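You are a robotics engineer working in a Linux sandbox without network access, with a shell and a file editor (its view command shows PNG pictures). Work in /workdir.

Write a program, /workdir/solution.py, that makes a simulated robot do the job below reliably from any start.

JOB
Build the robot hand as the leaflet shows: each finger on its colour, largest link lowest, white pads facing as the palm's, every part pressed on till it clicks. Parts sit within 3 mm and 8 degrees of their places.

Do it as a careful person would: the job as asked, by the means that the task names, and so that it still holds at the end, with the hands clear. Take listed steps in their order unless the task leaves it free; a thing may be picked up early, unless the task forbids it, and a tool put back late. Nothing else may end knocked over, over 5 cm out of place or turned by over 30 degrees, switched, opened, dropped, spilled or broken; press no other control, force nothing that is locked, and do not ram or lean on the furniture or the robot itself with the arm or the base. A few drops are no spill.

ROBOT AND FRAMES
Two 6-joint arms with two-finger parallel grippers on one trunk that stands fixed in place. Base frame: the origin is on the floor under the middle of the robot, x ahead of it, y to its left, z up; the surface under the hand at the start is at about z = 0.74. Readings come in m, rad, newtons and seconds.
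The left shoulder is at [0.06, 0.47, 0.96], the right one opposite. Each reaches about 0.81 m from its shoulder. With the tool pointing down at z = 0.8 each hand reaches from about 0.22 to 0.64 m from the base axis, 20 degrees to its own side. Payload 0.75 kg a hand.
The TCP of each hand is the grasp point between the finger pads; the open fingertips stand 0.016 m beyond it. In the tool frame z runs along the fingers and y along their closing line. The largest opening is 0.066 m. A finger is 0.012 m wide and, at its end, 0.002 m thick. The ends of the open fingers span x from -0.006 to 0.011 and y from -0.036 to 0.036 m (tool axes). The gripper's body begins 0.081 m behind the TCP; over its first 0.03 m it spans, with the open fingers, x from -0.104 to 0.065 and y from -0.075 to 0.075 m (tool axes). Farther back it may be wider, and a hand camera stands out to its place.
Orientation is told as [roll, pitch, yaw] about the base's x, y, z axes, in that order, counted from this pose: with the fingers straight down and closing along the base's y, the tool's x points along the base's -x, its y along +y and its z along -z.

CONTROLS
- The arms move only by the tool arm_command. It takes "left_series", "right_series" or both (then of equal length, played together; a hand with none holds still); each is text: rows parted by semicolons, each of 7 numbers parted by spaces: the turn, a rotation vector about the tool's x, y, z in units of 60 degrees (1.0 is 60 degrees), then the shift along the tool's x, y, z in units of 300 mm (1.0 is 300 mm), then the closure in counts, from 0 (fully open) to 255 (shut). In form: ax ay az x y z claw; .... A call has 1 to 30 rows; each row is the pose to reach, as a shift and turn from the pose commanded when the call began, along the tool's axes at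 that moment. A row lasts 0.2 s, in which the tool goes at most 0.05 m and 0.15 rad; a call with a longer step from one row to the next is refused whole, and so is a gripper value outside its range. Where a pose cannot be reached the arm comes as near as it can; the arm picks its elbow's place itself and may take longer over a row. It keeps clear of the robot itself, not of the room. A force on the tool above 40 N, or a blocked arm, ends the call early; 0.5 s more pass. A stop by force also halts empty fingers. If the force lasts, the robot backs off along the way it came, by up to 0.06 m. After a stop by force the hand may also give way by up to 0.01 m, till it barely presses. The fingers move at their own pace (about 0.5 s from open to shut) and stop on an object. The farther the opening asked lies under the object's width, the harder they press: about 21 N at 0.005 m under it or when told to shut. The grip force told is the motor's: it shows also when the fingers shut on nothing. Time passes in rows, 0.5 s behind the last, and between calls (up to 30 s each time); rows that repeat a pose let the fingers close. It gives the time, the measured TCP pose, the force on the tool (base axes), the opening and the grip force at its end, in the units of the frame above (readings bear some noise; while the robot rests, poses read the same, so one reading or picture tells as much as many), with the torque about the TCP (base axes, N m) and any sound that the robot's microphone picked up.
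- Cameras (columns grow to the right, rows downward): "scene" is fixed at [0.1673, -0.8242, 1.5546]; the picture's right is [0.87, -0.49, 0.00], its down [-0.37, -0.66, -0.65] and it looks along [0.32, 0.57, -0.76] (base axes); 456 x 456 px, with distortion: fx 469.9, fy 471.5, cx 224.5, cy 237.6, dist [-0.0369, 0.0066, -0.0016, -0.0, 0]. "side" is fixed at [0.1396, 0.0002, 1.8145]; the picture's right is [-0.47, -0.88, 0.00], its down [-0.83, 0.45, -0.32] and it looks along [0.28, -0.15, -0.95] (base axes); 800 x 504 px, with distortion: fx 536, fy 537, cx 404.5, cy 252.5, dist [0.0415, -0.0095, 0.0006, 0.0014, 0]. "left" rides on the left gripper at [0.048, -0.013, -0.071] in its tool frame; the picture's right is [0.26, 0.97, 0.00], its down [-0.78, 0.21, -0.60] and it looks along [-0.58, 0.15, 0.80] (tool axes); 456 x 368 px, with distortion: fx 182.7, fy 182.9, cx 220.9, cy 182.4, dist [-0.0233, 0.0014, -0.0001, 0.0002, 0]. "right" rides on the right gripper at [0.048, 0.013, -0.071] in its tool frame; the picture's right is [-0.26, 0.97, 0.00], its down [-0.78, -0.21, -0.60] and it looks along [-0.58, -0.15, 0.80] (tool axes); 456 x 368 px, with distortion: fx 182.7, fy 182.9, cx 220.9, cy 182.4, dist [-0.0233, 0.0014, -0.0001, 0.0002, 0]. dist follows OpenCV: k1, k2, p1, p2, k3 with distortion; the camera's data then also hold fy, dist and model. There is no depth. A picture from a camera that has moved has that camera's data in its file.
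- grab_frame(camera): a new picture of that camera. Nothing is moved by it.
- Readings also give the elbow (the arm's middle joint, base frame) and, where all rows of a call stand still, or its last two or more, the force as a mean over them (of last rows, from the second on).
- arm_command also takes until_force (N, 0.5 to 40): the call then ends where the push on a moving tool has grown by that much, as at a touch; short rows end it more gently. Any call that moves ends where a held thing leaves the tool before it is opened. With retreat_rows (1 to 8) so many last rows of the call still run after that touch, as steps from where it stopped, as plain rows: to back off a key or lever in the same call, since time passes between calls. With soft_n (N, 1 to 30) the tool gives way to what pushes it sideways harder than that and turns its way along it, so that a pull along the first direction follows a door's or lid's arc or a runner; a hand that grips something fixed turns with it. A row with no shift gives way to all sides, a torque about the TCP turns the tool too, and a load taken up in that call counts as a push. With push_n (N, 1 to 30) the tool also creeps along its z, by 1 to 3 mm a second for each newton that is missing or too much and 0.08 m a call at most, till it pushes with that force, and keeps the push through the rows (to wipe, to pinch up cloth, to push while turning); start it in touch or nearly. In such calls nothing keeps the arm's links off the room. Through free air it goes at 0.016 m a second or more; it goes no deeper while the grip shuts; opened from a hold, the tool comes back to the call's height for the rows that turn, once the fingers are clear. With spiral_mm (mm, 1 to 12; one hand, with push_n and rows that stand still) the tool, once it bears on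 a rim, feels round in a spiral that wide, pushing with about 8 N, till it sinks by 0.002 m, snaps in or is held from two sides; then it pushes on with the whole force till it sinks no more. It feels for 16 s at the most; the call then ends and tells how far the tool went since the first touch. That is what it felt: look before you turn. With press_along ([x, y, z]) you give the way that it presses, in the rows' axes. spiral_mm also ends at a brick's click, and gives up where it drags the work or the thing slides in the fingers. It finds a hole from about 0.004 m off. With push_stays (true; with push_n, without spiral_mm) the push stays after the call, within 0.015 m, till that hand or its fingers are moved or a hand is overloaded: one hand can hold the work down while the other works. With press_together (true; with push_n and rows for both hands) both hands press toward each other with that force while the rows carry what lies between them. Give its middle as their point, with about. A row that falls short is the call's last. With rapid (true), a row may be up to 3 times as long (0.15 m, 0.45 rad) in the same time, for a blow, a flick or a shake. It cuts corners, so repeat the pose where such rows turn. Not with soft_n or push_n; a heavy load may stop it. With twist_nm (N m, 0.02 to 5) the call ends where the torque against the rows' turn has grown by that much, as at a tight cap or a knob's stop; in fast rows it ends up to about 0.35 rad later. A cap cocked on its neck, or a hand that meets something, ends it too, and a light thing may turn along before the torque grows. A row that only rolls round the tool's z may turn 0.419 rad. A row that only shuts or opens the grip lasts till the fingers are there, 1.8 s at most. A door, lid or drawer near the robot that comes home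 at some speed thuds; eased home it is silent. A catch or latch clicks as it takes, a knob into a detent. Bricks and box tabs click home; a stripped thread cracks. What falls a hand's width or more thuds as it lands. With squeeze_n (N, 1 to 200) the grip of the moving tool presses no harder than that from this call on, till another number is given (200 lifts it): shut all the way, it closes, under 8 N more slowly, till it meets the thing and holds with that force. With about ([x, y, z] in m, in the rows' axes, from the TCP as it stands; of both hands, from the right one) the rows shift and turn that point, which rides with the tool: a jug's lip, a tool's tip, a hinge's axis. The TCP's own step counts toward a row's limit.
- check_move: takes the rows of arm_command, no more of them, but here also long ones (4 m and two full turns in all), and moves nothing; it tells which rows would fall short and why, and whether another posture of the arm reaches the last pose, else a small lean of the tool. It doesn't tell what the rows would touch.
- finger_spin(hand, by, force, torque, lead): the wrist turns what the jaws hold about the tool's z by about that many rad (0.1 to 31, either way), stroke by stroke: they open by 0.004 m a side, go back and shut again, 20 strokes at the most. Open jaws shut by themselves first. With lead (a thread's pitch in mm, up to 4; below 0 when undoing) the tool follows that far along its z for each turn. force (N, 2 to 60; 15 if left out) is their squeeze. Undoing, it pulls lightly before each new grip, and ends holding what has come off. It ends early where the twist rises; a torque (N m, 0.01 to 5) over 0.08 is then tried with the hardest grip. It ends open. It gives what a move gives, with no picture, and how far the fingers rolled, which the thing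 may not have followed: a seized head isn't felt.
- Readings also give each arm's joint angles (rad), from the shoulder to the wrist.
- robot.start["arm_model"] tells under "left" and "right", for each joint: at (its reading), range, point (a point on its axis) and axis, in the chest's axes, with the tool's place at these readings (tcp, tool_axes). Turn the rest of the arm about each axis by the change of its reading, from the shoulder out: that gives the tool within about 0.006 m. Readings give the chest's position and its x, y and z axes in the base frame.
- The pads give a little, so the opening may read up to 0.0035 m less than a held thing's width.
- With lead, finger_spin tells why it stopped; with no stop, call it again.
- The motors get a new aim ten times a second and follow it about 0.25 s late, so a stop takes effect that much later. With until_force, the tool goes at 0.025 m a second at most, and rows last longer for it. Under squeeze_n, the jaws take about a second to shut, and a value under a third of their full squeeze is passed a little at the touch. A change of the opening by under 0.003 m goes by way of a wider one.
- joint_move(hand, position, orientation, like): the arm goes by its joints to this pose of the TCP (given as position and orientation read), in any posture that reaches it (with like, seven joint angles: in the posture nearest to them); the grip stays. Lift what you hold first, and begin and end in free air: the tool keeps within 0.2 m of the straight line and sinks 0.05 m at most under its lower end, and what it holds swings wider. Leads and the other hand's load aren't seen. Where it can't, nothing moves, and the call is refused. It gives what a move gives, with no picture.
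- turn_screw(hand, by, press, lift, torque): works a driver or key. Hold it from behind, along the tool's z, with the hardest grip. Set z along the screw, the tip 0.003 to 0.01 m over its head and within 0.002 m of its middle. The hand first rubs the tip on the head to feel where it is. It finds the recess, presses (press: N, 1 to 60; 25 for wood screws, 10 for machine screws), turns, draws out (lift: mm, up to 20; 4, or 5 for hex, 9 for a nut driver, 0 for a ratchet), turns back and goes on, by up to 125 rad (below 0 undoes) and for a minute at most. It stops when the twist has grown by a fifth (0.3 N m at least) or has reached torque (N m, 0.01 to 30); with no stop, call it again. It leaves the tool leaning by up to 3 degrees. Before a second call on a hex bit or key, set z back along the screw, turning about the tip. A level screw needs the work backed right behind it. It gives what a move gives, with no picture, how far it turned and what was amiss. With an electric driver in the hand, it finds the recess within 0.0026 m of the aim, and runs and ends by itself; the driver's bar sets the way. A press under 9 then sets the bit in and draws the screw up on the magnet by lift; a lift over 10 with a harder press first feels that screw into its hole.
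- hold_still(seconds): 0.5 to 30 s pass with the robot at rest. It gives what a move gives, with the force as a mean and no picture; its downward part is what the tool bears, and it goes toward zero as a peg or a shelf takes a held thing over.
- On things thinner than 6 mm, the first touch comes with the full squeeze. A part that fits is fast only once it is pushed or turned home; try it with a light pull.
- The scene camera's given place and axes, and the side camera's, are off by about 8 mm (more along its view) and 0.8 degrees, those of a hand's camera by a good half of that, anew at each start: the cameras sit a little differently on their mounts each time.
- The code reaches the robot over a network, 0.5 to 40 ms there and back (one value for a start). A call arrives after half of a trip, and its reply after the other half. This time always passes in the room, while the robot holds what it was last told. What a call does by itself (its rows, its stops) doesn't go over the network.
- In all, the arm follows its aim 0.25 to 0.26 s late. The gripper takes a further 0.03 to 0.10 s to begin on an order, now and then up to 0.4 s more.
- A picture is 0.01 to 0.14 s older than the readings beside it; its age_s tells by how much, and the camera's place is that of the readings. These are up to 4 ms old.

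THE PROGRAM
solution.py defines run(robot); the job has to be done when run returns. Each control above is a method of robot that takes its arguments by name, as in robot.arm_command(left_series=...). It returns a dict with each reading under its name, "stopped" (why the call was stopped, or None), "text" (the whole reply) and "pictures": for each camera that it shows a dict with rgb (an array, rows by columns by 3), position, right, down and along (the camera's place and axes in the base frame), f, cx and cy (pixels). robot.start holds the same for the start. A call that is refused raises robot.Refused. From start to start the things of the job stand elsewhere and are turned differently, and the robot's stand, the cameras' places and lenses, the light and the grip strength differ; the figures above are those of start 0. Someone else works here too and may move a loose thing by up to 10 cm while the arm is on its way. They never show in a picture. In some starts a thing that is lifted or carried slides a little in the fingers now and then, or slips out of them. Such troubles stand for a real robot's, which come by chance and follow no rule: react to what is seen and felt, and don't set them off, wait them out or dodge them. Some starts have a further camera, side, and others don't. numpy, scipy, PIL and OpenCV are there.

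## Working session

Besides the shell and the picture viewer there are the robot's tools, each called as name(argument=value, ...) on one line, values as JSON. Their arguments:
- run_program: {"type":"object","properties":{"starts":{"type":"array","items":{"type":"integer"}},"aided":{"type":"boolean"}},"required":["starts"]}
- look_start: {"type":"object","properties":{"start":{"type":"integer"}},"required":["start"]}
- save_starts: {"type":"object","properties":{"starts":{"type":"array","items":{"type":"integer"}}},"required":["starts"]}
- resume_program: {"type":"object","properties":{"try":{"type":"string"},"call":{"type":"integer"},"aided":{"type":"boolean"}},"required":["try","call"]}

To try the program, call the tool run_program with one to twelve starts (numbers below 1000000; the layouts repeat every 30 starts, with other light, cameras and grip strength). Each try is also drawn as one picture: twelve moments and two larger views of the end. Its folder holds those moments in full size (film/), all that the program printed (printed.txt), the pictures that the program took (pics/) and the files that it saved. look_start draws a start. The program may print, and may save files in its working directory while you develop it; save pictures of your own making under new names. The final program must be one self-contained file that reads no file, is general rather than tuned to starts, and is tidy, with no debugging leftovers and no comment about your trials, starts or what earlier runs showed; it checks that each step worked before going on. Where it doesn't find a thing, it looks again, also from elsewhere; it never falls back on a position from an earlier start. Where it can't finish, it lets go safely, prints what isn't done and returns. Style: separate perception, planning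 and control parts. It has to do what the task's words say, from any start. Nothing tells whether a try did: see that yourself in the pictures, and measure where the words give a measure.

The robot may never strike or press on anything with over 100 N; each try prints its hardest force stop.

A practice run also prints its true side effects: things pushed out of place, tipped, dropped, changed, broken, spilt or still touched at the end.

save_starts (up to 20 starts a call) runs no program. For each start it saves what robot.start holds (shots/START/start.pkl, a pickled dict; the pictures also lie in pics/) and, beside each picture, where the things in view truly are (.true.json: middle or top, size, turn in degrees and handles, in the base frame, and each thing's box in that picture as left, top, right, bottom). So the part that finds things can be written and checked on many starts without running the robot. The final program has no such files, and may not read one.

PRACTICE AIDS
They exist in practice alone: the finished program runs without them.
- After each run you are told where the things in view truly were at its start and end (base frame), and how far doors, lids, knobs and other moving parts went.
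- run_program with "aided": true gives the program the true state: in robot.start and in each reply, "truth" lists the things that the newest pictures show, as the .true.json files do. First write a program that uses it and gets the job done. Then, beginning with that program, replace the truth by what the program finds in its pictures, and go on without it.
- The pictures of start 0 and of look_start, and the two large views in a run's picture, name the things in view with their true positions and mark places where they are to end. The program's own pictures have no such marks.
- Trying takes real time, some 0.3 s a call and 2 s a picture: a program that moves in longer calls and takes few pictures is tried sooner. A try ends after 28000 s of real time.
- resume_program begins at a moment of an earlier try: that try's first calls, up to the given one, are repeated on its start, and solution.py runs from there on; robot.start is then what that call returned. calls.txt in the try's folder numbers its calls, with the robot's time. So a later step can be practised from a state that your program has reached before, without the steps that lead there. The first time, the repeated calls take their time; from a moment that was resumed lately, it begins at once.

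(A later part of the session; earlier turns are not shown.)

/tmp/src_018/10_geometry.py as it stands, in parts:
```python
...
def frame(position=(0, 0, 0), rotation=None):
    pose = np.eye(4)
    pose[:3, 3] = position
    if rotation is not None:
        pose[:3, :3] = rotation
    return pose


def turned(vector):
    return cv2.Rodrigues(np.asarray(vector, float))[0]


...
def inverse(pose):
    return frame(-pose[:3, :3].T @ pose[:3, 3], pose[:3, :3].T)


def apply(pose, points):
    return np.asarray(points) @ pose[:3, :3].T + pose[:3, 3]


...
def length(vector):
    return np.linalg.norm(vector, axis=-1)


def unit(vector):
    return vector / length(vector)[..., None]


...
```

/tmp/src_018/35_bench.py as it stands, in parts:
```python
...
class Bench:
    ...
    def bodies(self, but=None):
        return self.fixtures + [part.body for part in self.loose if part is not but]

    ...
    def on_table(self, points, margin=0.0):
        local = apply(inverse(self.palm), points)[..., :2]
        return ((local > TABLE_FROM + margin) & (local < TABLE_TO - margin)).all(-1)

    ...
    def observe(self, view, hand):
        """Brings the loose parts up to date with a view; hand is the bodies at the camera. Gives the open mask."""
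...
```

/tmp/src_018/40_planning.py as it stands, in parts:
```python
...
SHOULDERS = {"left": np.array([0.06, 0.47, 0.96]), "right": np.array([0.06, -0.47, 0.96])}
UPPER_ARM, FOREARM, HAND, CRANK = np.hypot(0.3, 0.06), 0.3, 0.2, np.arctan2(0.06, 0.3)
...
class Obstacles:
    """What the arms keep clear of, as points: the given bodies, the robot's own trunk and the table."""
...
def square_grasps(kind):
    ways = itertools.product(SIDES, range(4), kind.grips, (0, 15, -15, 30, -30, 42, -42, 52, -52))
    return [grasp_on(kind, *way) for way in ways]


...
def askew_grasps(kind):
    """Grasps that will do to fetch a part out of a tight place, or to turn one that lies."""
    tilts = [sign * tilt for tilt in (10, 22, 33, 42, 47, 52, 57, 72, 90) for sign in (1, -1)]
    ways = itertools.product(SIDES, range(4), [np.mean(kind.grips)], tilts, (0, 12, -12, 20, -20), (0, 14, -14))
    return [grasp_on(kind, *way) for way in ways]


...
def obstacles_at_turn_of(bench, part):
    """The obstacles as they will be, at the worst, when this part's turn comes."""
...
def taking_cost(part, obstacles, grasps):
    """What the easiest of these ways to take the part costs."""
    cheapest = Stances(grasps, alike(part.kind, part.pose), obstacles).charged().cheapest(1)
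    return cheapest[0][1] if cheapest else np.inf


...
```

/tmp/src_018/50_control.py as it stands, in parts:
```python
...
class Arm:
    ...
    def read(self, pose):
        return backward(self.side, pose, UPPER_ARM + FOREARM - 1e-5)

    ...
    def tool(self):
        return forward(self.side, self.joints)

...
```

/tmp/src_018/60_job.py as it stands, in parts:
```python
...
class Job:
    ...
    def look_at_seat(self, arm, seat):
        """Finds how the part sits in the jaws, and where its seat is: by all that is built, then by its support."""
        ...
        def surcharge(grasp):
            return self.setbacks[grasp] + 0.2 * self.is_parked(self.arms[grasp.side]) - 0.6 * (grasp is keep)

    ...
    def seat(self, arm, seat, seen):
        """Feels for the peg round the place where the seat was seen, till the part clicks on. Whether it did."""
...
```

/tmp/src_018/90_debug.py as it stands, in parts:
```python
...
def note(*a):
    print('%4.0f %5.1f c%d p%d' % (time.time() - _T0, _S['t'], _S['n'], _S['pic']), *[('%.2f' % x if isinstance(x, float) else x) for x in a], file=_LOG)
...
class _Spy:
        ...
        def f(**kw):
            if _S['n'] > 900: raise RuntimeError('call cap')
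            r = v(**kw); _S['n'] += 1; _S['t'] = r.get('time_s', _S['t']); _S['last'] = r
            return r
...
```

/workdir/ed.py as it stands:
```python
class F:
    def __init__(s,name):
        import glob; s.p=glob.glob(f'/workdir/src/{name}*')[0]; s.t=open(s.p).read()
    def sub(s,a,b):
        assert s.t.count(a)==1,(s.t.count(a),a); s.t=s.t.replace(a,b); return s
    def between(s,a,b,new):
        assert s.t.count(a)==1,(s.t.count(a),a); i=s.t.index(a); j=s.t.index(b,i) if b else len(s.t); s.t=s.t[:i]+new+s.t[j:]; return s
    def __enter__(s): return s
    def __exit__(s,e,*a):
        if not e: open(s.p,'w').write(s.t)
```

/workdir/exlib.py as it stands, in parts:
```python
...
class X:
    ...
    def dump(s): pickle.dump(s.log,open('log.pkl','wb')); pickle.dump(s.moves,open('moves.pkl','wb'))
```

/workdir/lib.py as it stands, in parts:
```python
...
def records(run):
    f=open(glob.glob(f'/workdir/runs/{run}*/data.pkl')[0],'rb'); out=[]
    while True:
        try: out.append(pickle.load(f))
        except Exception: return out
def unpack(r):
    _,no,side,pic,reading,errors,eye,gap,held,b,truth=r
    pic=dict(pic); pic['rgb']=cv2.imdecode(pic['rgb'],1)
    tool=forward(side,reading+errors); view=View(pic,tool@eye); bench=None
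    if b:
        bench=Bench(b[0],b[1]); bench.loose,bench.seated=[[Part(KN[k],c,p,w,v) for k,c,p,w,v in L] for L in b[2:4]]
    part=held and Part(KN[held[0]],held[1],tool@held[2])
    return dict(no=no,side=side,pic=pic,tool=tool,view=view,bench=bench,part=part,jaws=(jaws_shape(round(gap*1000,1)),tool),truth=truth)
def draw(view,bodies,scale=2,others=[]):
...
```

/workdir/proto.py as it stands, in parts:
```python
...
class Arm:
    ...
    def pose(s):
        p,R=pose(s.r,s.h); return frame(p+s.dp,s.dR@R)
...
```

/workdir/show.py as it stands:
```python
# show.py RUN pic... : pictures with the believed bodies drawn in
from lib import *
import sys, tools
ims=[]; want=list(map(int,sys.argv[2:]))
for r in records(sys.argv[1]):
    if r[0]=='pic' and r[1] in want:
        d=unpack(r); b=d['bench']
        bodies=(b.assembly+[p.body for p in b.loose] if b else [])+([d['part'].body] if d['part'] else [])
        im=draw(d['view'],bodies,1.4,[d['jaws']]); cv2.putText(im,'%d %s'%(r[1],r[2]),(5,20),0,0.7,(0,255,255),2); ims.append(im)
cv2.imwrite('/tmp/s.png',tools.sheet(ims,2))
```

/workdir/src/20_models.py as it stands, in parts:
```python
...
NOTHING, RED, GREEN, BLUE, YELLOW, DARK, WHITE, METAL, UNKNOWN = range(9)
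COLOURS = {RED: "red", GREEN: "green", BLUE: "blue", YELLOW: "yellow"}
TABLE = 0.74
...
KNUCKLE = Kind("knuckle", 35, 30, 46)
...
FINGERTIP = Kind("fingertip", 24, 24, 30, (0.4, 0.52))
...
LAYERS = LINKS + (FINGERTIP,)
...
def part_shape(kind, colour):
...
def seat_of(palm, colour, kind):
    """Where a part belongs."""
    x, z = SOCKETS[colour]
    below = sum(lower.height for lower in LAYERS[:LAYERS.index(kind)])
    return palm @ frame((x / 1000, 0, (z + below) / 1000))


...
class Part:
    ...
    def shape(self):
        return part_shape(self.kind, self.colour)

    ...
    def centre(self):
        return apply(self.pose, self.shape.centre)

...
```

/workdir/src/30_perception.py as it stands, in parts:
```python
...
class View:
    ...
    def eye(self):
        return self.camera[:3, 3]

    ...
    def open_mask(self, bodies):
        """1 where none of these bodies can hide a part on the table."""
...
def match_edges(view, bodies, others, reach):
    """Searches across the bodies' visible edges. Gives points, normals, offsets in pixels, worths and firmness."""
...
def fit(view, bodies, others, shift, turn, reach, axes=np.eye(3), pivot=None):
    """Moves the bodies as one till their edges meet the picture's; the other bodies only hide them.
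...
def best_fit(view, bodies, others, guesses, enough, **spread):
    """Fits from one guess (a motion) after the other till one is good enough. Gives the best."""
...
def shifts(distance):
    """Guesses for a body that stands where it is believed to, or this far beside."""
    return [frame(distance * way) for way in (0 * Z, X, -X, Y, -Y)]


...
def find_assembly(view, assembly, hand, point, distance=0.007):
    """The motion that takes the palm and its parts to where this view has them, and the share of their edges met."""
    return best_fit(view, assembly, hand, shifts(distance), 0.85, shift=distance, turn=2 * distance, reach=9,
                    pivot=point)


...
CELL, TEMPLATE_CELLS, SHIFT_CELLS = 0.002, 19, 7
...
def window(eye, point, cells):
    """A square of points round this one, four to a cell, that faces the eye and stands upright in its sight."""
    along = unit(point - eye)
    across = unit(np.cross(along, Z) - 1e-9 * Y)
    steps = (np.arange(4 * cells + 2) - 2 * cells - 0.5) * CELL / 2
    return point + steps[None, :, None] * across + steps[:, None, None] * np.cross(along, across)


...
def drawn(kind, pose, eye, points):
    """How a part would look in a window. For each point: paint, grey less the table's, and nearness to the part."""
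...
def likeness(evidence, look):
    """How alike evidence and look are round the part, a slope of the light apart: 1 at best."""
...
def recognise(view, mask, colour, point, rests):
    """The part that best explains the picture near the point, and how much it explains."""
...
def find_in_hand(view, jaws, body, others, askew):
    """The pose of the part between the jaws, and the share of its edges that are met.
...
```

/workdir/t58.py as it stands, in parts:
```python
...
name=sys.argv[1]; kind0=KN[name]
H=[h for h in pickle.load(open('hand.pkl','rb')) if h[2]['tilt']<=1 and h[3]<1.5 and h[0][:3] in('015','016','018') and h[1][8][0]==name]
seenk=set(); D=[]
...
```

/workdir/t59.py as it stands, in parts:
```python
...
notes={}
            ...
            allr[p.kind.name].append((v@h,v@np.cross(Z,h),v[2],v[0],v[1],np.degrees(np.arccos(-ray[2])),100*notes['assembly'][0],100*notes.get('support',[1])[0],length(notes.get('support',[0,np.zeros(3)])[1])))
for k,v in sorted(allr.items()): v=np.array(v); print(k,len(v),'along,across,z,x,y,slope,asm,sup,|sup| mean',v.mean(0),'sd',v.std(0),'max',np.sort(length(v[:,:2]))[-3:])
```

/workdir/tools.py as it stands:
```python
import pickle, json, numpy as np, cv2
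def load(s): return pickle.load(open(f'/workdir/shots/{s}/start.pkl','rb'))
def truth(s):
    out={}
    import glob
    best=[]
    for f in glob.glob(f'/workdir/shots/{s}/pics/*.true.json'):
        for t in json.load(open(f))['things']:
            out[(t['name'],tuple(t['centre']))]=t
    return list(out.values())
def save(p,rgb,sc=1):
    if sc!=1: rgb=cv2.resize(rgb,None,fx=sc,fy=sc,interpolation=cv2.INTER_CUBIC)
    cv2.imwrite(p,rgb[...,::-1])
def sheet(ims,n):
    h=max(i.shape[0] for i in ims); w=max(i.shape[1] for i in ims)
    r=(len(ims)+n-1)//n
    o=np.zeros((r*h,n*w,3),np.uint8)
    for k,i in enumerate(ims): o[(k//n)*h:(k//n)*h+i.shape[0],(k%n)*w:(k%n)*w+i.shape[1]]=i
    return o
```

```bash
cd /workdir && export OMP_NUM_THREADS=1; python - <<'E'
s=open('t59.py').read()
s=s.replace("for k,v in sorted(allr","            if length(v[:2])>2 or length(notes.get('support',[0,np.zeros(3)])[1])>2: print(d_[5:],last[1],p,v,[(k,'%.2f'%x[0],x[1]) for k,x in notes.items()],1000*(a.held-last[8][2])[:3,3])\nfor k,v in sorted(allr")
open('t59.py','w').write(s)
E
python t59.py 018 | grep start & python t59.py 016 015 > /tmp/a.txt; wait; grep start /tmp/a.txt
```

```text
018_start0 69 fingertip [-2.6  1.4  0.5] [('assembly', '0.77', array([ 2.6, -0.3,  0.5])), ('support', '0.87', array([ 1.1, -0.7, -1.3]))] [ 0.6  0.3 -1.9]
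018_start1 44 red long link [-3.9  0.5 -0.1] [('assembly', '0.78', array([ 4.1, -0.7,  0. ])), ('support', '0.44', array([ 0. , -2.6, -0. ]))] [ 0.8 -0.  -0.7]
018_start1 62 blue short link [0.4 0.9 0.6] [('assembly', '0.69', array([ 1.1,  0.3, -0.3])), ('support', '0.95', array([ 2.1, -0. , -0.2]))] [ 0.6  0.1 -0. ]
018_start1 64 green short link [-1.1  1.2  1.5] [('assembly', '0.74', array([ 0.9, -0.3, -1.4])), ('support', '0.46', array([ 0.3,  5. , -0. ]))] [ 0.1  0.3 -1.9]
018_start1 75 fingertip [-1.4  1.   1. ] [('assembly', '0.75', array([ 0.7,  0.4, -0.6])), ('support', '0.89', array([2.5, 0.9, 0.2]))] [ 0.8 -0.  -1.8]
018_start2 39 green knuckle [-0.9  4.1  2.6] [('assembly', '0.96', array([ 1.3, -3.2, -0.4]))] [-0.1  0.   0.3]
018_start2 63 green short link [-0.7  1.  -0.8] [('assembly', '0.87', array([ 0.5, -0.1, -0.6])), ('support', '0.25', array([0.7, 4. , 0. ]))] [-0.9 -0.5  0.2]
018_start2 76 red short link [2.  2.5 5.9] [('assembly', '0.89', array([-0.9,  1.8, -2.5])), ('support', '0.95', array([ 0. , -0.8,  0. ]))] [-0.  -0.3 -0.1]
018_start2 79 fingertip [ 4.4 -0.2  1.6] [('assembly', '0.92', array([ 1.2,  2. , -1.2])), ('support', '0.94', array([-0.1,  0.1, -0. ]))] [ 0.1  0.1 -0.5]
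018_start2 83 fingertip [ 1.4 -0.3  4.6] [('assembly', '0.64', array([ 0.8,  1.7, -0.8])), ('support', '0.46', array([0. , 4. , 0.1]))] [ 1.  -0.3 -3.7]
018_start2 88 fingertip [-4.2  0.3  3. ] [('assembly', '0.80', array([ 3.4,  2.3, -0.7])), ('support', '0.94', array([ 0.2, -0.3, -0.4]))] [ 0.1  0.1 -0.1]
018_start3 53 green long link [-4.3  0.6  0.1] [('assembly', '0.94', array([ 0.5,  0.6, -0.3])), ('support', '0.52', array([ 4. , -0.5,  0. ]))] [ 0.   0.1 -1.6]
018_start3 78 fingertip [ 2.4 -0.1  1.1] [('assembly', '0.73', array([ 1. ,  1.6, -0.6])), ('support', '0.87', array([ 0.3,  0.5, -0.7]))] [ 0.4  0.  -1.3]
016_start0 41 green long link [-1.  -1.8  0.3] [('assembly', '0.81', array([-1. ,  0.9, -1.2])), ('support', '0.50', array([ 0.2,  1. , -0.2]))] [ 1.1  0.1 -0.1]
016_start1 41 red long link [-0.1  0.1 -1.5] [('assembly', '0.76', array([0.3, 0.4, 1.6])), ('support', '0.22', array([ 3.5,  0. , -0. ]))] [ 0.2  0.  -1. ]
016_start1 48 green short link [-1.9  1.1 -0.7] [('assembly', '0.86', array([ 0.4,  0.8, -0.7])), ('support', '0.83', array([ 0.5, -0.4, -0. ]))] [ 0.4  0.  -0.9]
016_start1 51 red short link [-2.  -0.4  0.8] [('assembly', '0.81', array([ 0.2,  0.6, -0.7])), ('support', '0.85', array([ 1.9,  0.1, -0. ]))] [ 0.7  0.1 -1. ]
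016_start1 55 fingertip [ 3.2 -0.8  0.1] [('assembly', '0.66', array([0.7, 1. , 0.4])), ('support', '0.96', array([-3.4,  0.2,  0. ]))] [ 0.4  0.1 -1.1]
016_start3 59 fingertip [-1.7  1.3  2.2] [('assembly', '0.80', array([ 1.8, -1.8,  0.1])), ('support', '0.89', array([ 0.2, -1.3, -0.4]))] [-1.6  0.  -4.6]
```

```bash
cd /workdir && export OMP_NUM_THREADS=1; cat > t60.py <<'E'
# replays look_at_seat at every seat picture; error of the vector seat -> held part against the truth
from lib import *
import sys,re,lib
np.set_printoptions(precision=1,suppress=True,linewidth=200)
notes={}
def nt(tag,*a): notes[tag]=a
lib.note=nt
allr=collections.defaultdict(list); done=collections.Counter()
def true_palm(b):
    p=b.palm[:3,3]; return frame((round((p[0]-.025)/.05)*.05+.025,round((p[1]+.01)/.05)*.05-.01,TABLE),turned(-Z*np.pi/2))
for run,r,t,_ in pickle.load(open('hand.pkl','rb')):
    if not any(run.startswith(a) for a in sys.argv[1:]) or t['tilt']>45: continue
    d=unpack(r); p=d['part']; b=d['bench']
    col=min(COLOURS,key=lambda c:length((seat_of(b.palm,c,p.kind)-p.pose)[:2,3])); seat=seat_of(b.palm,col,p.kind)
    if length((seat-p.pose)[:2,3])>0.02 or p.pose[2,3]<seat[2,3]: continue
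    done[run,col,p.kind]+=1
    if done[run,col,p.kind]>2: continue
    class A(Arm):
        def __init__(s): pass
        def view(s): return d['view']
    a=A(); a.side=r[2]; a.reading=r[4]; a.errors=r[5]; a.eye=r[6]; a.gap=r[7]; a.part=p; a.held=r[8][2]; a.grasp=square_grasps(p.kind)[0]
    j=Job.__new__(Job); j.bench=b; j.sightings=[]; notes.clear()
    seen=j.look_at_seat(a,seat); seen=seen[0] if isinstance(seen,tuple) else seen
    ts=seat_of(true_palm(b),col,p.kind)[:3,3]
    if p.kind is not KNUCKLE:
        low=LAYERS[LAYERS.index(p.kind)-1]; T=[x for x in r[-1] if x['name']==COLOURS[col]+' '+low.name]
        if T:
            off=np.array(T[0]['centre'])-apply(seat_of(true_palm(b),col,low),part_shape(low,col).centre); off[2]=0
            if length(off)>.0009: ts=ts+off*(ts[2]-.835+.0425*(col==YELLOW))/(T[0]['centre'][2]-.835+.0425*(col==YELLOW))
    v=1000*((apply(a.tool@a.held,p.shape.centre)-seen[:3,3])-(np.array(t['centre'])-ts))
    ray=unit((a.tool@a.held)[:3,3]-d['view'].eye); h=unit(ray*(1,1,0))
    allr[p.kind.name].append((v@ray*1.0,v@h,v@np.cross(Z,h),v[2]))
    if length(v[:2])>2 or abs(v[2])>3: print(run,r[1],r[2],p,v,'ray',ray,[(k[:3],'%.2f'%x[0],x[1]) for k,x in notes.items()],1000*(a.held-r[8][2])[:3,3])
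for k,v in sorted(allr.items()): v=np.array(v); print(k,len(v),'ray,along,across,z mean',v.mean(0),'sd',v.std(0),'lateral pct',np.percentile(length(v[:,1:3]),[50,90,100]))
E
python t60.py 018 & python t60.py 016 015 > /tmp/a.txt; wait; cat /tmp/a.txt
```

```text
018_start1 44 right red long link [-3.5  1.2  0.5] ray [-0.1  0.  -1. ] [('ass', '0.78', array([ 4.1, -0.7,  0. ])), ('sup', '0.44', array([ 0. , -2.6, -0. ]))] [ 0.8 -0.  -0.7]
018_start1 66 right red short link [-1.9 -0.8 -0.1] ray [-0.1  0.  -1. ] [('ass', '0.74', array([ 2.5,  0. , -0.7])), ('sup', '0.53', array([-0.1, -0.4, -0. ]))] [ 1.3  0.  -0.8]
018_start1 67 right red short link [-3.2  0.9 -0.1] ray [-0.1  0.  -1. ] [('ass', '0.66', array([-0.2,  0.2, -0.3])), ('sup', '0.76', array([ 3.3, -0.2, -0. ]))] [0.2 0.1 0. ]
018_start3 53 right green long link [-4.   0.   0.8] ray [-0.   0.1 -1. ] [('ass', '0.94', array([ 0.5,  0.6, -0.3])), ('sup', '0.52', array([ 4. , -0.5,  0. ]))] [ 0.   0.1 -1.6]
018_start3 66 right red short link [0.4 2.3 0.3] ray [-0.1  0.2 -1. ] [('ass', '0.80', array([ 0.6,  0.3, -1.7])), ('sup', '0.63', array([-0.5, -0.4, -0. ]))] [-0.2 -0.1  0.5]
fingertip 18 ray,along,across,z mean [-1.  -0.4 -0.   0.9] sd [0.8 0.8 0.7 0.7] lateral pct [1.  1.6 1.8]
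knuckle 17 ray,along,across,z mean [-0.3  0.2 -0.2  0.4] sd [0.5 0.5 0.5 0.5] lateral pct [0.8 1.1 1.1]
long link 19 ray,along,across,z mean [-0.4  0.2  0.3  0.4] sd [0.6 1.1 1.  0.5] lateral pct [0.9 2.  4. ]
short link 21 ray,along,across,z mean [0.1 0.6 0.1 0. ] sd [0.9 1.1 0.8 0.8] lateral pct [1.2 2.  3.4]
016_start0 46 right yellow short link [-0.5  2.  -6.1] ray [-0.1 -0.4 -0.9] [('ass', '0.84', array([-2.6, -0.5, -1. ])), ('sup', '0.76', array([-0.2, -1.9,  0.1]))] [ 6.7 -0.6  0.3]
016_start1 48 left green short link [-2.   0.9 -0.4] ray [-0.1 -0.2 -1. ] [('ass', '0.86', array([ 0.4,  0.8, -0.7])), ('sup', '0.83', array([ 0.5, -0.4, -0. ]))] [ 0.4  0.  -0.9]
016_start1 50 right red short link [-2.7  0.4  1.6] ray [-0.1  0.1 -1. ] [('ass', '0.81', array([ 0.2,  0.4, -0.9])), ('sup', '0.86', array([ 2.8,  0.2, -0. ]))] [ 0.7  0.1 -1.2]
016_start1 55 right fingertip [3.1 0.  0.7] ray [ 0.2  0.  -1. ] [('ass', '0.66', array([0.7, 1. , 0.4])), ('sup', '0.96', array([-3.4,  0.2,  0. ]))] [ 0.4  0.1 -1.1]
016_start3 52 left green short link [-0.2 -3.7  0.3] ray [ 0.2 -0.1 -1. ] [('ass', '0.95', array([ 1.3, -1.1,  1.8])), ('sup', '0.60', array([-0.5,  3.4, -0. ]))] [ 1.4 -0.1 -2.3]
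016_start3 59 left fingertip [-1.4  1.5  1.4] ray [ 0.5 -0.8 -0.4] [('ass', '0.80', array([ 1.8, -1.8,  0.1])), ('sup', '0.89', array([ 0.2, -1.3, -0.4]))] [-1.6  0.  -4.6]
fingertip 6 ray,along,across,z mean [-0.9  0.2  0.1  1.1] sd [1.  1.5 0.4 0.8] lateral pct [0.6 2.6 3.1]
knuckle 18 ray,along,across,z mean [-0.1  0.4 -0.   0.3] sd [0.7 0.6 0.7 0.6] lateral pct [0.9 1.4 2. ]
long link 17 ray,along,across,z mean [-0.3 -0.2 -0.1  0.3] sd [0.8 0.7 0.8 0.7] lateral pct [1.  1.6 1.9]
short link 17 ray,along,across,z mean [ 0.4  0.4 -0.5 -0.3] sd [1.4 1.  1.1 1.7] lateral pct [1.1 2.4 3.7]
```

```bash
cd /workdir && export OMP_NUM_THREADS=1; cat > t61.py <<'E'
# caches for each seat picture: the in-hand result, and the fits of assembly and support from every guess
from lib import *
import sys,lib
def true_palm(b):
    p=b.palm[:3,3]; return frame((round((p[0]-.025)/.05)*.05+.025,round((p[1]+.01)/.05)*.05-.01,TABLE),turned(-Z*np.pi/2))
out=[]; done=collections.Counter()
for run,r,t,_ in pickle.load(open('hand.pkl','rb')):
    if not any(run.startswith(a) for a in sys.argv[2:]) or t['tilt']>45: continue
    d=unpack(r); p=d['part']; b=d['bench']; v=d['view']
    col=min(COLOURS,key=lambda c:length((seat_of(b.palm,c,p.kind)-p.pose)[:2,3])); seat=seat_of(b.palm,col,p.kind)
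    if length((seat-p.pose)[:2,3])>0.02 or p.pose[2,3]<seat[2,3]: continue
    done[run,col,p.kind]+=1
    if done[run,col,p.kind]>3: continue
    ts=seat_of(true_palm(b),col,p.kind)[:3,3]; lean=np.zeros(3)
    if p.kind is not KNUCKLE:
        low=LAYERS[LAYERS.index(p.kind)-1]; T=[x for x in r[-1] if x['name']==COLOURS[col]+' '+low.name]
        if T:
            off=np.array(T[0]['centre'])-apply(seat_of(true_palm(b),col,low),part_shape(low,col).centre); off[2]=0
            if length(off)>.0009: lean=off*(ts[2]-.835+.0425*(col==YELLOW))/(T[0]['centre'][2]-.835+.0425*(col==YELLOW))
    pose,share=find_in_hand(v,d['jaws'],p.body,b.assembly,False); hand=[d['jaws'],(p.shape,pose)]
    true_seat=apply(pose,p.shape.centre)-(np.array(t['centre'])-ts)   # nominal seat in the believed frame
    def tried(bodies,others,guesses,**kw):
        res=[]
        for g in guesses:
            bs=[(s,g@q) for s,q in bodies]; m,sh=fit(v,bs,others,pivot=seat[:3,3],**kw); mt=match_edges(v,[(s,m@q) for s,q in bs],others,2)
            res.append((m@g,sh,0 if mt is None else mt[3].sum()))
        return res
    A=tried(b.assembly,hand,shifts(0.007),shift=0.007,turn=0.014,reach=9)
    best=max(range(5),key=lambda i:A[i][1]+0.06*(i==0)); off=A[best][0]; bodies=[(s,off@q) for s,q in b.assembly]; S=[]
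    below=[i for i,q in enumerate(b.seated,1) if length((q.pose-seat)[:2,3])<0.02]
    if below:
        sup=bodies.pop(below[-1]); S=tried([sup],hand+bodies,shifts(0.004),shift=(.003,.003,.001),turn=(.025,.025,.015),reach=6)
    out.append(dict(run=run,no=r[1],kind=p.kind.name,seat=seat[:3,3],true=true_seat,lean=lean,A=A,off=off,S=S,ray=unit(pose[:3,3]-v.eye)))
pickle.dump(out,open(sys.argv[1],'wb'))
E
python t61.py /tmp/s1.pkl 018 & python t61.py /tmp/s2.pkl 016 015; wait; cat > t62.py <<'E'
from lib import *
np.set_printoptions(precision=1,suppress=True,linewidth=200)
D=pickle.load(open('/tmp/s1.pkl','rb'))+pickle.load(open('/tmp/s2.pkl','rb'))
def rep(tag,e): e=1000*np.array(e); print(tag,len(e),np.percentile(e,[50,75,90,95,100]),'n>2:',(e>2).sum())
for margin in (0.02,0.06,0.12,1):
    rep('asm vs nominal, margin %.2f'%margin,[length((apply(max(enumerate(d['A']),key=lambda x:x[1][1]+margin*(x[0]==0))[1][0],d['seat'])-d['true'])[:2]) for d in D])
E=[d for d in D if d['S']]
rep('no support',[length((apply(d['off'],d['seat'])-d['true']-d['lean'])[:2]) for d in E])
for floor in (8,20,35,50,70):
  for thr,margin in ((0.5,0.02),(0.6,0.1),(0.75,0.1),(0.6,1)):
    e=[]
    for d in E:
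        S=[(m,s*max(n,8)/max(n,floor)) for m,s,n in d['S']]; m,s=max(enumerate(S),key=lambda x:x[1][1]+margin*(x[0]==0))[1]
        e.append(length((apply((m if s>thr else np.eye(4))@d['off'],d['seat'])-d['true']-d['lean'])[:2]))
    rep(f'floor {floor} thr {thr} margin {margin}',e)
print(np.sort([d['S'][0][2] for d in E]).round())
E
python t62.py
```

```text
asm vs nominal, margin 0.02 141 [0.9 1.2 1.5 1.7 3.7] n>2: 4
asm vs nominal, margin 0.06 141 [0.9 1.1 1.4 1.7 3.7] n>2: 3
asm vs nominal, margin 0.12 141 [0.9 1.1 1.4 1.7 3.7] n>2: 3
asm vs nominal, margin 1.00 141 [0.9 1.2 1.5 1.8 3.8] n>2: 5
no support 104 [1.  1.2 1.5 1.8 3.7] n>2: 4
floor 8 thr 0.5 margin 0.02 104 [0.9 1.5 2.1 3.3 4.5] n>2: 13
floor 8 thr 0.6 margin 0.1 104 [0.9 1.4 1.8 2.7 3.8] n>2: 9
floor 8 thr 0.75 margin 0.1 104 [1.  1.4 1.9 2.3 3.7] n>2: 10
floor 8 thr 0.6 margin 1 104 [0.9 1.2 1.7 1.8 3.7] n>2: 4
floor 20 thr 0.5 margin 0.02 104 [0.9 1.4 2.1 3.6 4.5] n>2: 12
floor 20 thr 0.6 margin 0.1 104 [0.9 1.3 1.9 3.3 4.5] n>2: 10
floor 20 thr 0.75 margin 0.1 104 [0.9 1.3 1.8 2.1 3.7] n>2: 7
floor 20 thr 0.6 margin 1 104 [0.9 1.2 1.6 1.8 3.7] n>2: 3
floor 35 thr 0.5 margin 0.02 104 [0.9 1.3 2.  3.2 4.4] n>2: 11
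floor 35 thr 0.6 margin 0.1 104 [0.9 1.3 1.7 2.1 4.2] n>2: 7
floor 35 thr 0.75 margin 0.1 104 [1.  1.3 1.8 2.1 4.2] n>2: 8
floor 35 thr 0.6 margin 1 104 [0.9 1.3 1.6 1.8 3.7] n>2: 4
floor 50 thr 0.5 margin 0.02 104 [0.9 1.3 1.8 2.1 4.2] n>2: 8
floor 50 thr 0.6 margin 0.1 104 [0.9 1.2 1.6 1.8 3.7] n>2: 4
floor 50 thr 0.75 margin 0.1 104 [0.9 1.3 1.6 1.9 3.7] n>2: 5
floor 50 thr 0.6 margin 1 104 [0.9 1.2 1.6 1.8 3.7] n>2: 4
floor 70 thr 0.5 margin 0.02 104 [0.9 1.3 1.6 1.9 3.7] n>2: 5
floor 70 thr 0.6 margin 0.1 104 [0.9 1.2 1.6 1.8 3.7] n>2: 4
floor 70 thr 0.75 margin 0.1 104 [1.  1.3 1.7 1.9 3.7] n>2: 5
floor 70 thr 0.6 margin 1 104 [0.9 1.2 1.6 1.8 3.7] n>2: 4
[  0.   0.   0.   0.   0.   0.   0.   0.   1.   2.   2.   2.   4.   4.   4.   5.   5.   5.   6.   7.   7.   8.   8.   8.   8.   9.   9.  10.  15.  16.  17.  18.  18.  19.  19.  24.  29.  31.  35.
  37.  38.  39.  40.  42.  42.  44.  45.  47.  53.  54.  57.  61.  61.  62.  64.  65.  66.  69.  69.  69.  70.  72.  74.  75.  76.  76.  76.  78.  79.  80.  80.  80.  82.  83.  85.  85.  86.  86.
  88.  88.  90.  91.  93.  94.  94.  95.  97.  97.  98. 100. 102. 103. 105. 107. 107. 109. 110. 112. 116. 121. 123. 125. 133. 143.]
```

```bash
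cd /workdir && export OMP_NUM_THREADS=1; python - <<'E'
from ed import F
with F('30') as f:
    f.sub('if share > best[1] + 0.02:','if share > best[1] + 0.05:')
with F('60') as f:
    f.between('''            lean, share = best_fit(view, [bodies.pop''','''        return frame(apply(offset''','''            lean, share = fit(view, [bodies.pop(below[-1])], arm.bodies + bodies, shift=(0.003, 0.003, 0.001),
                              turn=(0.025, 0.025, 0.015), reach=6, pivot=seat[:3, 3])
            note("support", share, 1000 * (lean @ offset @ seat - offset @ seat)[:3, 3])
            offset = lean @ offset if share > 0.6 else offset
''')
E
python show.py 018_start2 28 30 31; cp /tmp/s.png /tmp/s1.png; python show.py 018_start1 74; python - <<'E'
import cv2,numpy as np
a=cv2.imread('/tmp/s1.png'); b=cv2.imread('/tmp/s.png'); h,w=a.shape[0]//2,a.shape[1]//2
a[h:h+h,w:w+w]=b[:h,:w]; cv2.imwrite('/tmp/s.png',a)
E
grep BENCH runs/018_start1/log.txt | cut -c1-700 | sed 's/ link//g; s/\.//g; s/  */ /g'
```

```text
 178 1234 c44 p17 BENCH survey leaflet (array([ 7174, -3063]), -12) red knuckle [ 357 -218] w11; yellow knuckle [506 142] w13; green knuckle [407 0] w15; yellow long [ 443 -325] w18; blue knuckle [ 379 -387] w6; red long [ 565 -140] w10; yellow short [ 630 -119] w7; blue short [ 326 -111] w22; green short [410 75] w17; fingertip [336 -12] w15; fingertip [573 -89] w10; fingertip [394 333] w4; red short [ 301 -355] w7; blue long [ 499 -437] w5; green long [ 624 -380] w4; fingertip [ 474 -198] w9
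 506 4261 c181 p35 BENCH knuckle leaflet (array([ 7174, -3063]), -12) yellow long [ 445 -324] w17; yellow short [ 628 -118] w32; blue short [ 326 -113] w18; green short [408 74] w16; fingertip [336 -11] w27; fingertip [395 334] w6; red short [ 301 -355] w7; blue long [ 497 -431] w16; green long [ 624 -380] w4; fingertip [ 475 -194] w11; red long [ 511 -360] w34; fingertip [ 551 -280] w35
 679 5711 c267 p44 BENCH long leaflet (array([ 7174, -3063]), -12) yellow short [ 628 -118] w32; blue short [ 326 -113] w18; green short [408 74] w16; fingertip [336 -11] w27; fingertip [395 334] w6; red short [ 301 -355] w7; fingertip [ 475 -194] w11; fingertip [ 551 -280] w35
1216 9530 c470 p71 BENCH short leaflet (array([ 7174, -3063]), -12) fingertip [335 -10] w20; fingertip [395 334] w6; fingertip [ 475 -194] w11; fingertip [ 550 -279] w15
```

View /tmp/s.png

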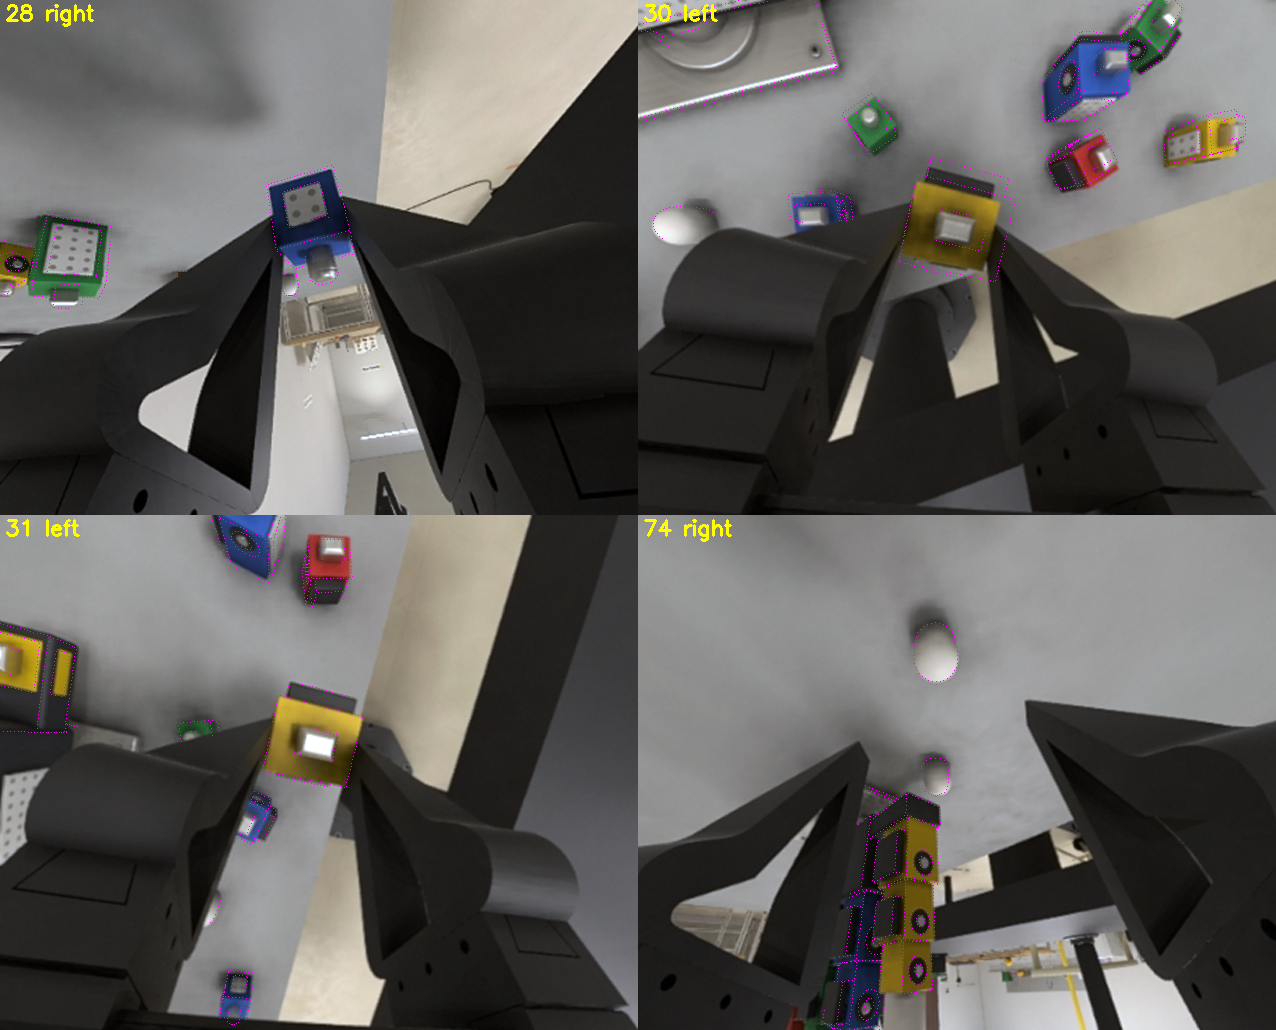

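```bash
cd /workdir && export OMP_NUM_THREADS=1; tail -32 runs/018_start1/log.txt | grep -v "^ *File\|\^\^" | cut -c1-140 | head -12; cat > t63.py <<'E'
from lib import *
np.set_printoptions(precision=1,suppress=True,linewidth=200)
R={r[1]:r for r in records('018_start1') if r[0]=='pic'}
for no in (22,25,36,73,81):
    b=unpack(R[no])['bench']
    for p in b.loose:
        if p.kind is FINGERTIP and length(p.centre[:2]-(.474,-.196))<.02:
            print(no,1000*p.centre,1000*apply(inverse(b.palm),p.centre),'later',taking_cost(p,obstacles_at_turn_of(b,p),square_grasps(p.kind)),'now',taking_cost(p,Obstacles(b.bodies(but=p)),square_grasps(p.kind)),'askew',taking_cost(p,Obstacles(b.bodies(but=p)),askew_grasps(p.kind)))
for run,no,c in (('018_start2',28,(487,169)),('018_start2',30,(390,-307)),('018_start2',31,(311,122)),('018_start2',45,(330,-51)),('018_start1',74,(475,-194))):
    d=unpack([r for r in records(run) if r[0]=='pic' and r[1]==no][0]); b=d['bench']; v=d['view']
    p=min(b.loose,key=lambda p:length(1000*p.centre[:2]-c)); mask=v.open_mask([d['jaws']]+([d['part'].body] if d['part'] else [])+b.fixtures)
    pts=window(v.eye,p.centre,TEMPLATE_CELLS)
    print(run,no,p,'rec %.2f'%recognise(v,mask,p.colour,p.centre,[0])[1].weight,'like %.2f'%likeness(seen(v,mask,p.colour,pts),drawn(p.kind,p.pose,v.eye,pts)),'slope %.0f'%np.degrees(np.arccos(unit(v.eye-p.centre)[2])))
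E
python t63.py
```

```text
1385 1070.3 c527 p78    press 7 False [ 1.1 -3.6  5.6] [-0.7 -0.9 -0.3] F [ 2.2 -1.9  9. ]
1387 1071.6 c528 p78    press 11 False [ 1.1 -3.6  5.5] [-0.7 -0.9 -0.3] F [-0.8  0.4  9.6]
1390 1073.4 c529 p78   reply ['heard: snap']
1390 1073.4 c529 p78    press 15 True [ 0.8 -2.9  0.8] [-0.7 -0.8 -0.5] F [ 0.8 -1.3 16.1]
1393 1074.7 c530 p78    flatten [ 1.  -2.8  0.7] [-0.6 -0.8 -0.4] F [-0.9  3.3 12.3]
1417 1088.3 c539 p81 Traceback (most recent call last):
    try: _run(_Spy(robot))
    job.build()
    self.attempt(self.advance, kind)
    return action()
    steps = [(self.plan(part, colour), part) for part in bench.candidates(kind, colour)]
    return plan(self.bench, part, seat_of(self.bench.palm, colour, part.kind), surcharge, held, later)
22 [ 473.7 -198.2  755. ] [140.8  -5.8  13.6] later 1.4485795688858183 now 0.8372673231946275 askew 1.1018397564011901
25 [ 473.7 -198.2  755. ] [140.8  -5.8  13.6] later 1.4485795688858183 now 0.8372673231946275 askew 1.1018397564011901
36 [ 474.9 -194.2  755. ] [137.   -4.4  13.7] later 2.997583518477232 now 2.987034687043711 askew 3.647790662370082
73 [ 474.9 -194.2  755. ] [137.2  -4.4  13.7] later 3.0197930954280485 now 3.0197930954280485 askew 3.514923854018384
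018_start2 28 green knuckle rec 0.68 like 0.68 slope 70
018_start2 30 green long link rec 0.69 like 0.62 slope 50
018_start2 31 blue short link rec 0.76 like 0.78 slope 50
018_start2 45 blue long link rec -0.02 like -0.09 slope 54
018_start1 74 fingertip rec 0.12 like 0.71 slope 53
```

```bash
cd /workdir && export OMP_NUM_THREADS=1; cat > t64.py <<'E'
from lib import *
import tools
np.set_printoptions(precision=1,suppress=True,linewidth=200)
R={r[1]:r for r in records('018_start1') if r[0]=='pic'}; ims=[]
for no in (76,79,80,81):
    d=unpack(R[no]); b=d['bench']; b.tumbled=no>78; b.observe(d['view'],[d['jaws']])
    print(no,[(str(p),1000*p.centre,round(p.weight,1),p.upright) for p in b.loose])
    ims.append(draw(d['view'],b.assembly+[p.body for p in b.loose],1.4,[d['jaws']]))
cv2.imwrite('/tmp/s.png',tools.sheet(ims,2))
E
python t64.py
```

```text
76 [('fingertip', array([392.6, 331.9, 755. ]), np.float64(30.3), np.True_)]
79 []
80 []
81 [('fingertip', array([852.8, 332.9, 755. ]), np.float64(1.2), np.True_)]
```

View /tmp/s.png

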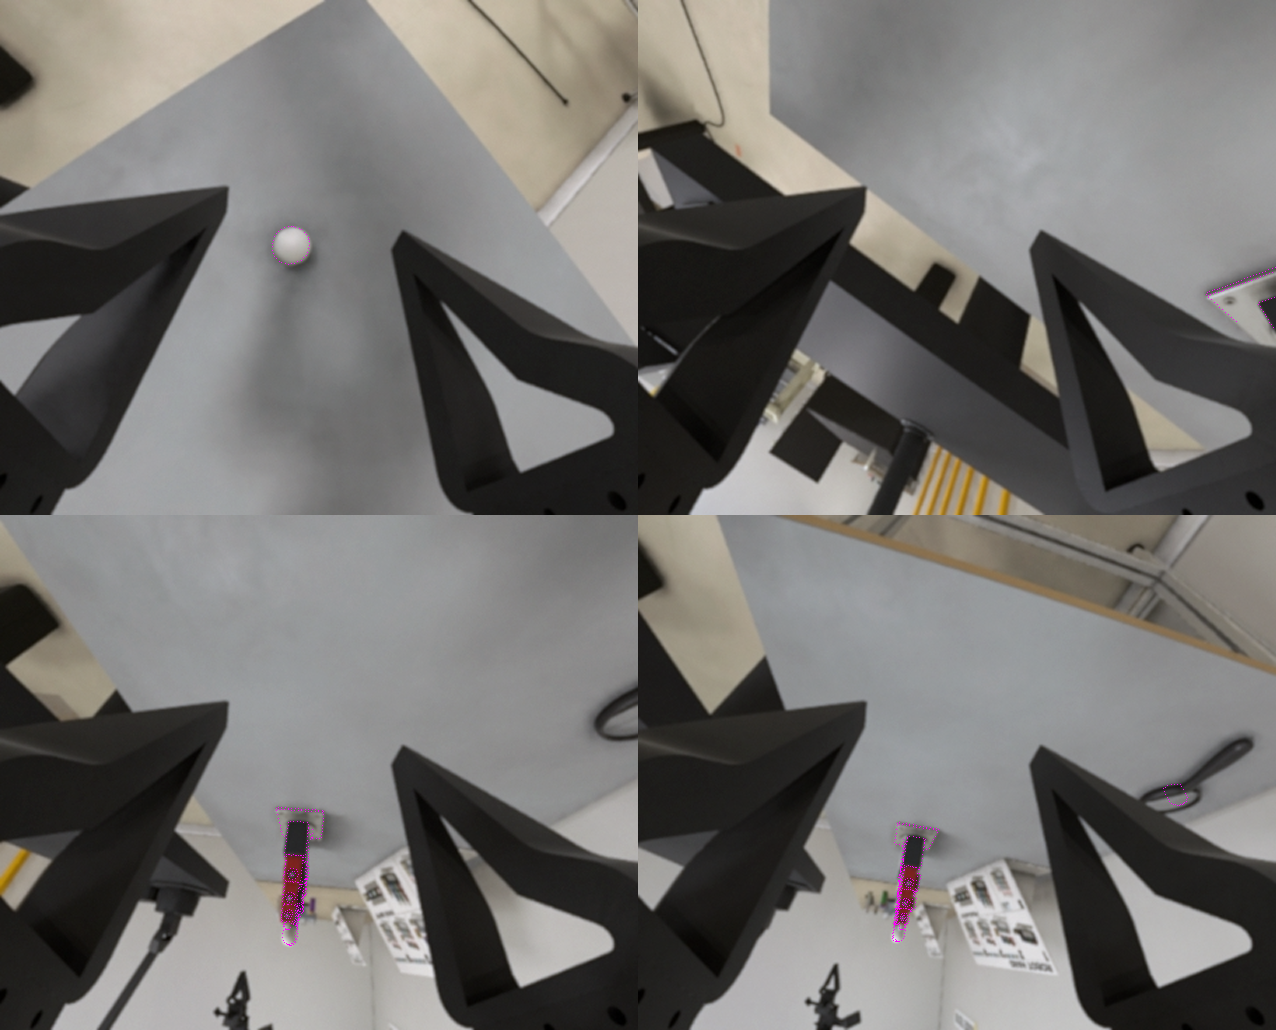

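```bash
cd /workdir && export OMP_NUM_THREADS=1; python - <<'E'
from ed import F
with F('20') as f:
    f.sub('''    studied: bool = False   # it has been looked at from two sides since it came to rest here
''','''    studied: bool = False   # it has been looked at from two sides since it came to rest here
    hopeless: bool = False  # there is no way to take it from here
''')
with F('30') as f:
    f.sub('''def find_leaflet(views''','''def find_leans(view, palm, fingers, hand):
    """The motions that take the palm, and each finger on it, to where this view has them; and the fingers' shares.

    The palm is a body; a finger is a list of bodies, from the lowest up.
    """
    def moved(bodies, motion):
        return [(shape, motion @ pose) for shape, pose in bodies]

    offset, _ = find_assembly(view, sum(fingers, [palm]), hand, fingers[0][0][1][:3, 3])
    fingers = [moved(finger, offset) for finger in fingers]
    footing = [finger[0] for finger in fingers]
    nudge, _ = fit(view, moved([palm], offset), sum(fingers, hand), shift=0.002, turn=0.008, reach=3)
    leans, shares = [], []
    for finger in fingers:
        others = hand + moved([palm], nudge @ offset) + [body for other in fingers if other is not finger for body in other]
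        foot = apply(nudge, finger[0][1][:3, 3])
        lean, share = fit(view, moved(finger, nudge), others, shift=0.0005, turn=(0.04, 0.04, 0.005), reach=6, pivot=foot)
        leans.append(inverse(nudge @ offset) @ lean @ nudge @ offset)
        shares.append(share)
    return nudge @ offset, leans, shares


def find_leaflet(views''')
    f.sub('''def quarter_turned(''','''def is_gone(view, mask, part):
    """Whether the view shows nothing like the part where it should be."""
    points = window(view.eye, part.centre, TEMPLATE_CELLS)
    return likeness(seen(view, mask, part.colour, points), drawn(part.kind, part.pose, view.eye, points)) < 0.35


def quarter_turned(''')
with F('35') as f:
    f.sub('''        self.tumbled = False
''','''        self.tumbled = False
        self.lost_at = {}       # by name, where a part was last known before it went missing
''')
    f.sub('''        parts = [part for part in self.loose if part.kind is kind and part.colour in (colour, WHITE)]
''','''        parts = [part for part in self.loose
                 if part.kind is kind and part.colour in (colour, WHITE) and not part.hopeless]
''')
    f.between('''    def open_seats(self''','''    def fingers_for''','''    def finger(self, colour):
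        """The parts that are seated on this socket, from the lowest up."""
        socket = seat_of(self.palm, colour, KNUCKLE)
        return [part for part in self.seated if length((part.pose - socket)[:2, 3]) < 0.015]

    def open_seats(self, kind):
        """The colours of the fingers that still lack this kind of part, in the order in which they are built."""
        return [colour for colour in (YELLOW, BLUE, GREEN, RED) if len(self.finger(colour)) <= LAYERS.index(kind)]

''')
    f.sub('''if self.on_table(point)]''','''if self.on_table(point) and in_reach(point)]''')
    f.sub('''                note("gone", str(known), 1000 * known.centre, known.weight)
                self.loose.remove(known)
''','''                known.weight /= 2
                if known.weight < 0.3 or is_gone(view, mask, known):
                    note("gone", str(known), 1000 * known.centre, known.weight)
                    self.loose.remove(known)
                    self.lost_at[str(known)] = known.centre
''')
with F('40') as f:
    f.sub('''def strain(joints):''','''def in_reach(point):
    return min(length(point - shoulder) for shoulder in SHOULDERS.values()) < UPPER_ARM + FOREARM + HAND


def strain(joints):''')
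    f.sub('''        self.costs += [[grasp.cost + surcharge(grasp)] for grasp in self.grasps]''','''        self.costs += np.array([grasp.cost + surcharge(grasp) for grasp in self.grasps])[:, None]''')
E
grep -n "last_place" src/60_job.py; sed -n 1,30p runs/018_start2/calls.txt | cut -c1-150 | head -8; tail -3 runs/018_start2/calls.txt | cut -c1-150; cat build.py
```

```text
21:        self.last_place = None
128:        self.last_place = palm[:3, 3]
145:            cell = np.where(bench.sighted, np.inf, length(bench.cells - self.last_place)).argmin()
262:        part.doubtful, part.studied, self.last_place = not part.upright, False, part.centre
318:        self.last_place = part.centre
337:                self.last_place, arm.part = arm.tool[:3, 3], None
1 0.8 s joint_move
2 1.6 s joint_move
3 4.4 s arm_command
4 6.0 s arm_command
5 6.0 s grab_frame
6 11.9 s arm_command
7 11.9 s grab_frame
8 16.4 s arm_command
557 1113.3 s arm_command
558 1114.6 s arm_command
559 1119.5 s arm_command
import glob,sys,re
final=len(sys.argv)>1
text=''
for f in sorted(glob.glob('/workdir/src/[0-8]*.py')): text+=open(f).read().rstrip('\n')+'\n\n\n'
text=text.rstrip('\n')+'\n'
if final:
    text=''.join(l for l in text.splitlines(True) if not re.match(r'\s*note(_\w+)?\(',l))
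else: text+=open('/workdir/src/90_debug.py').read()
open('/workdir/solution.py','w').write(text); print(len(text.splitlines()),'lines')
```

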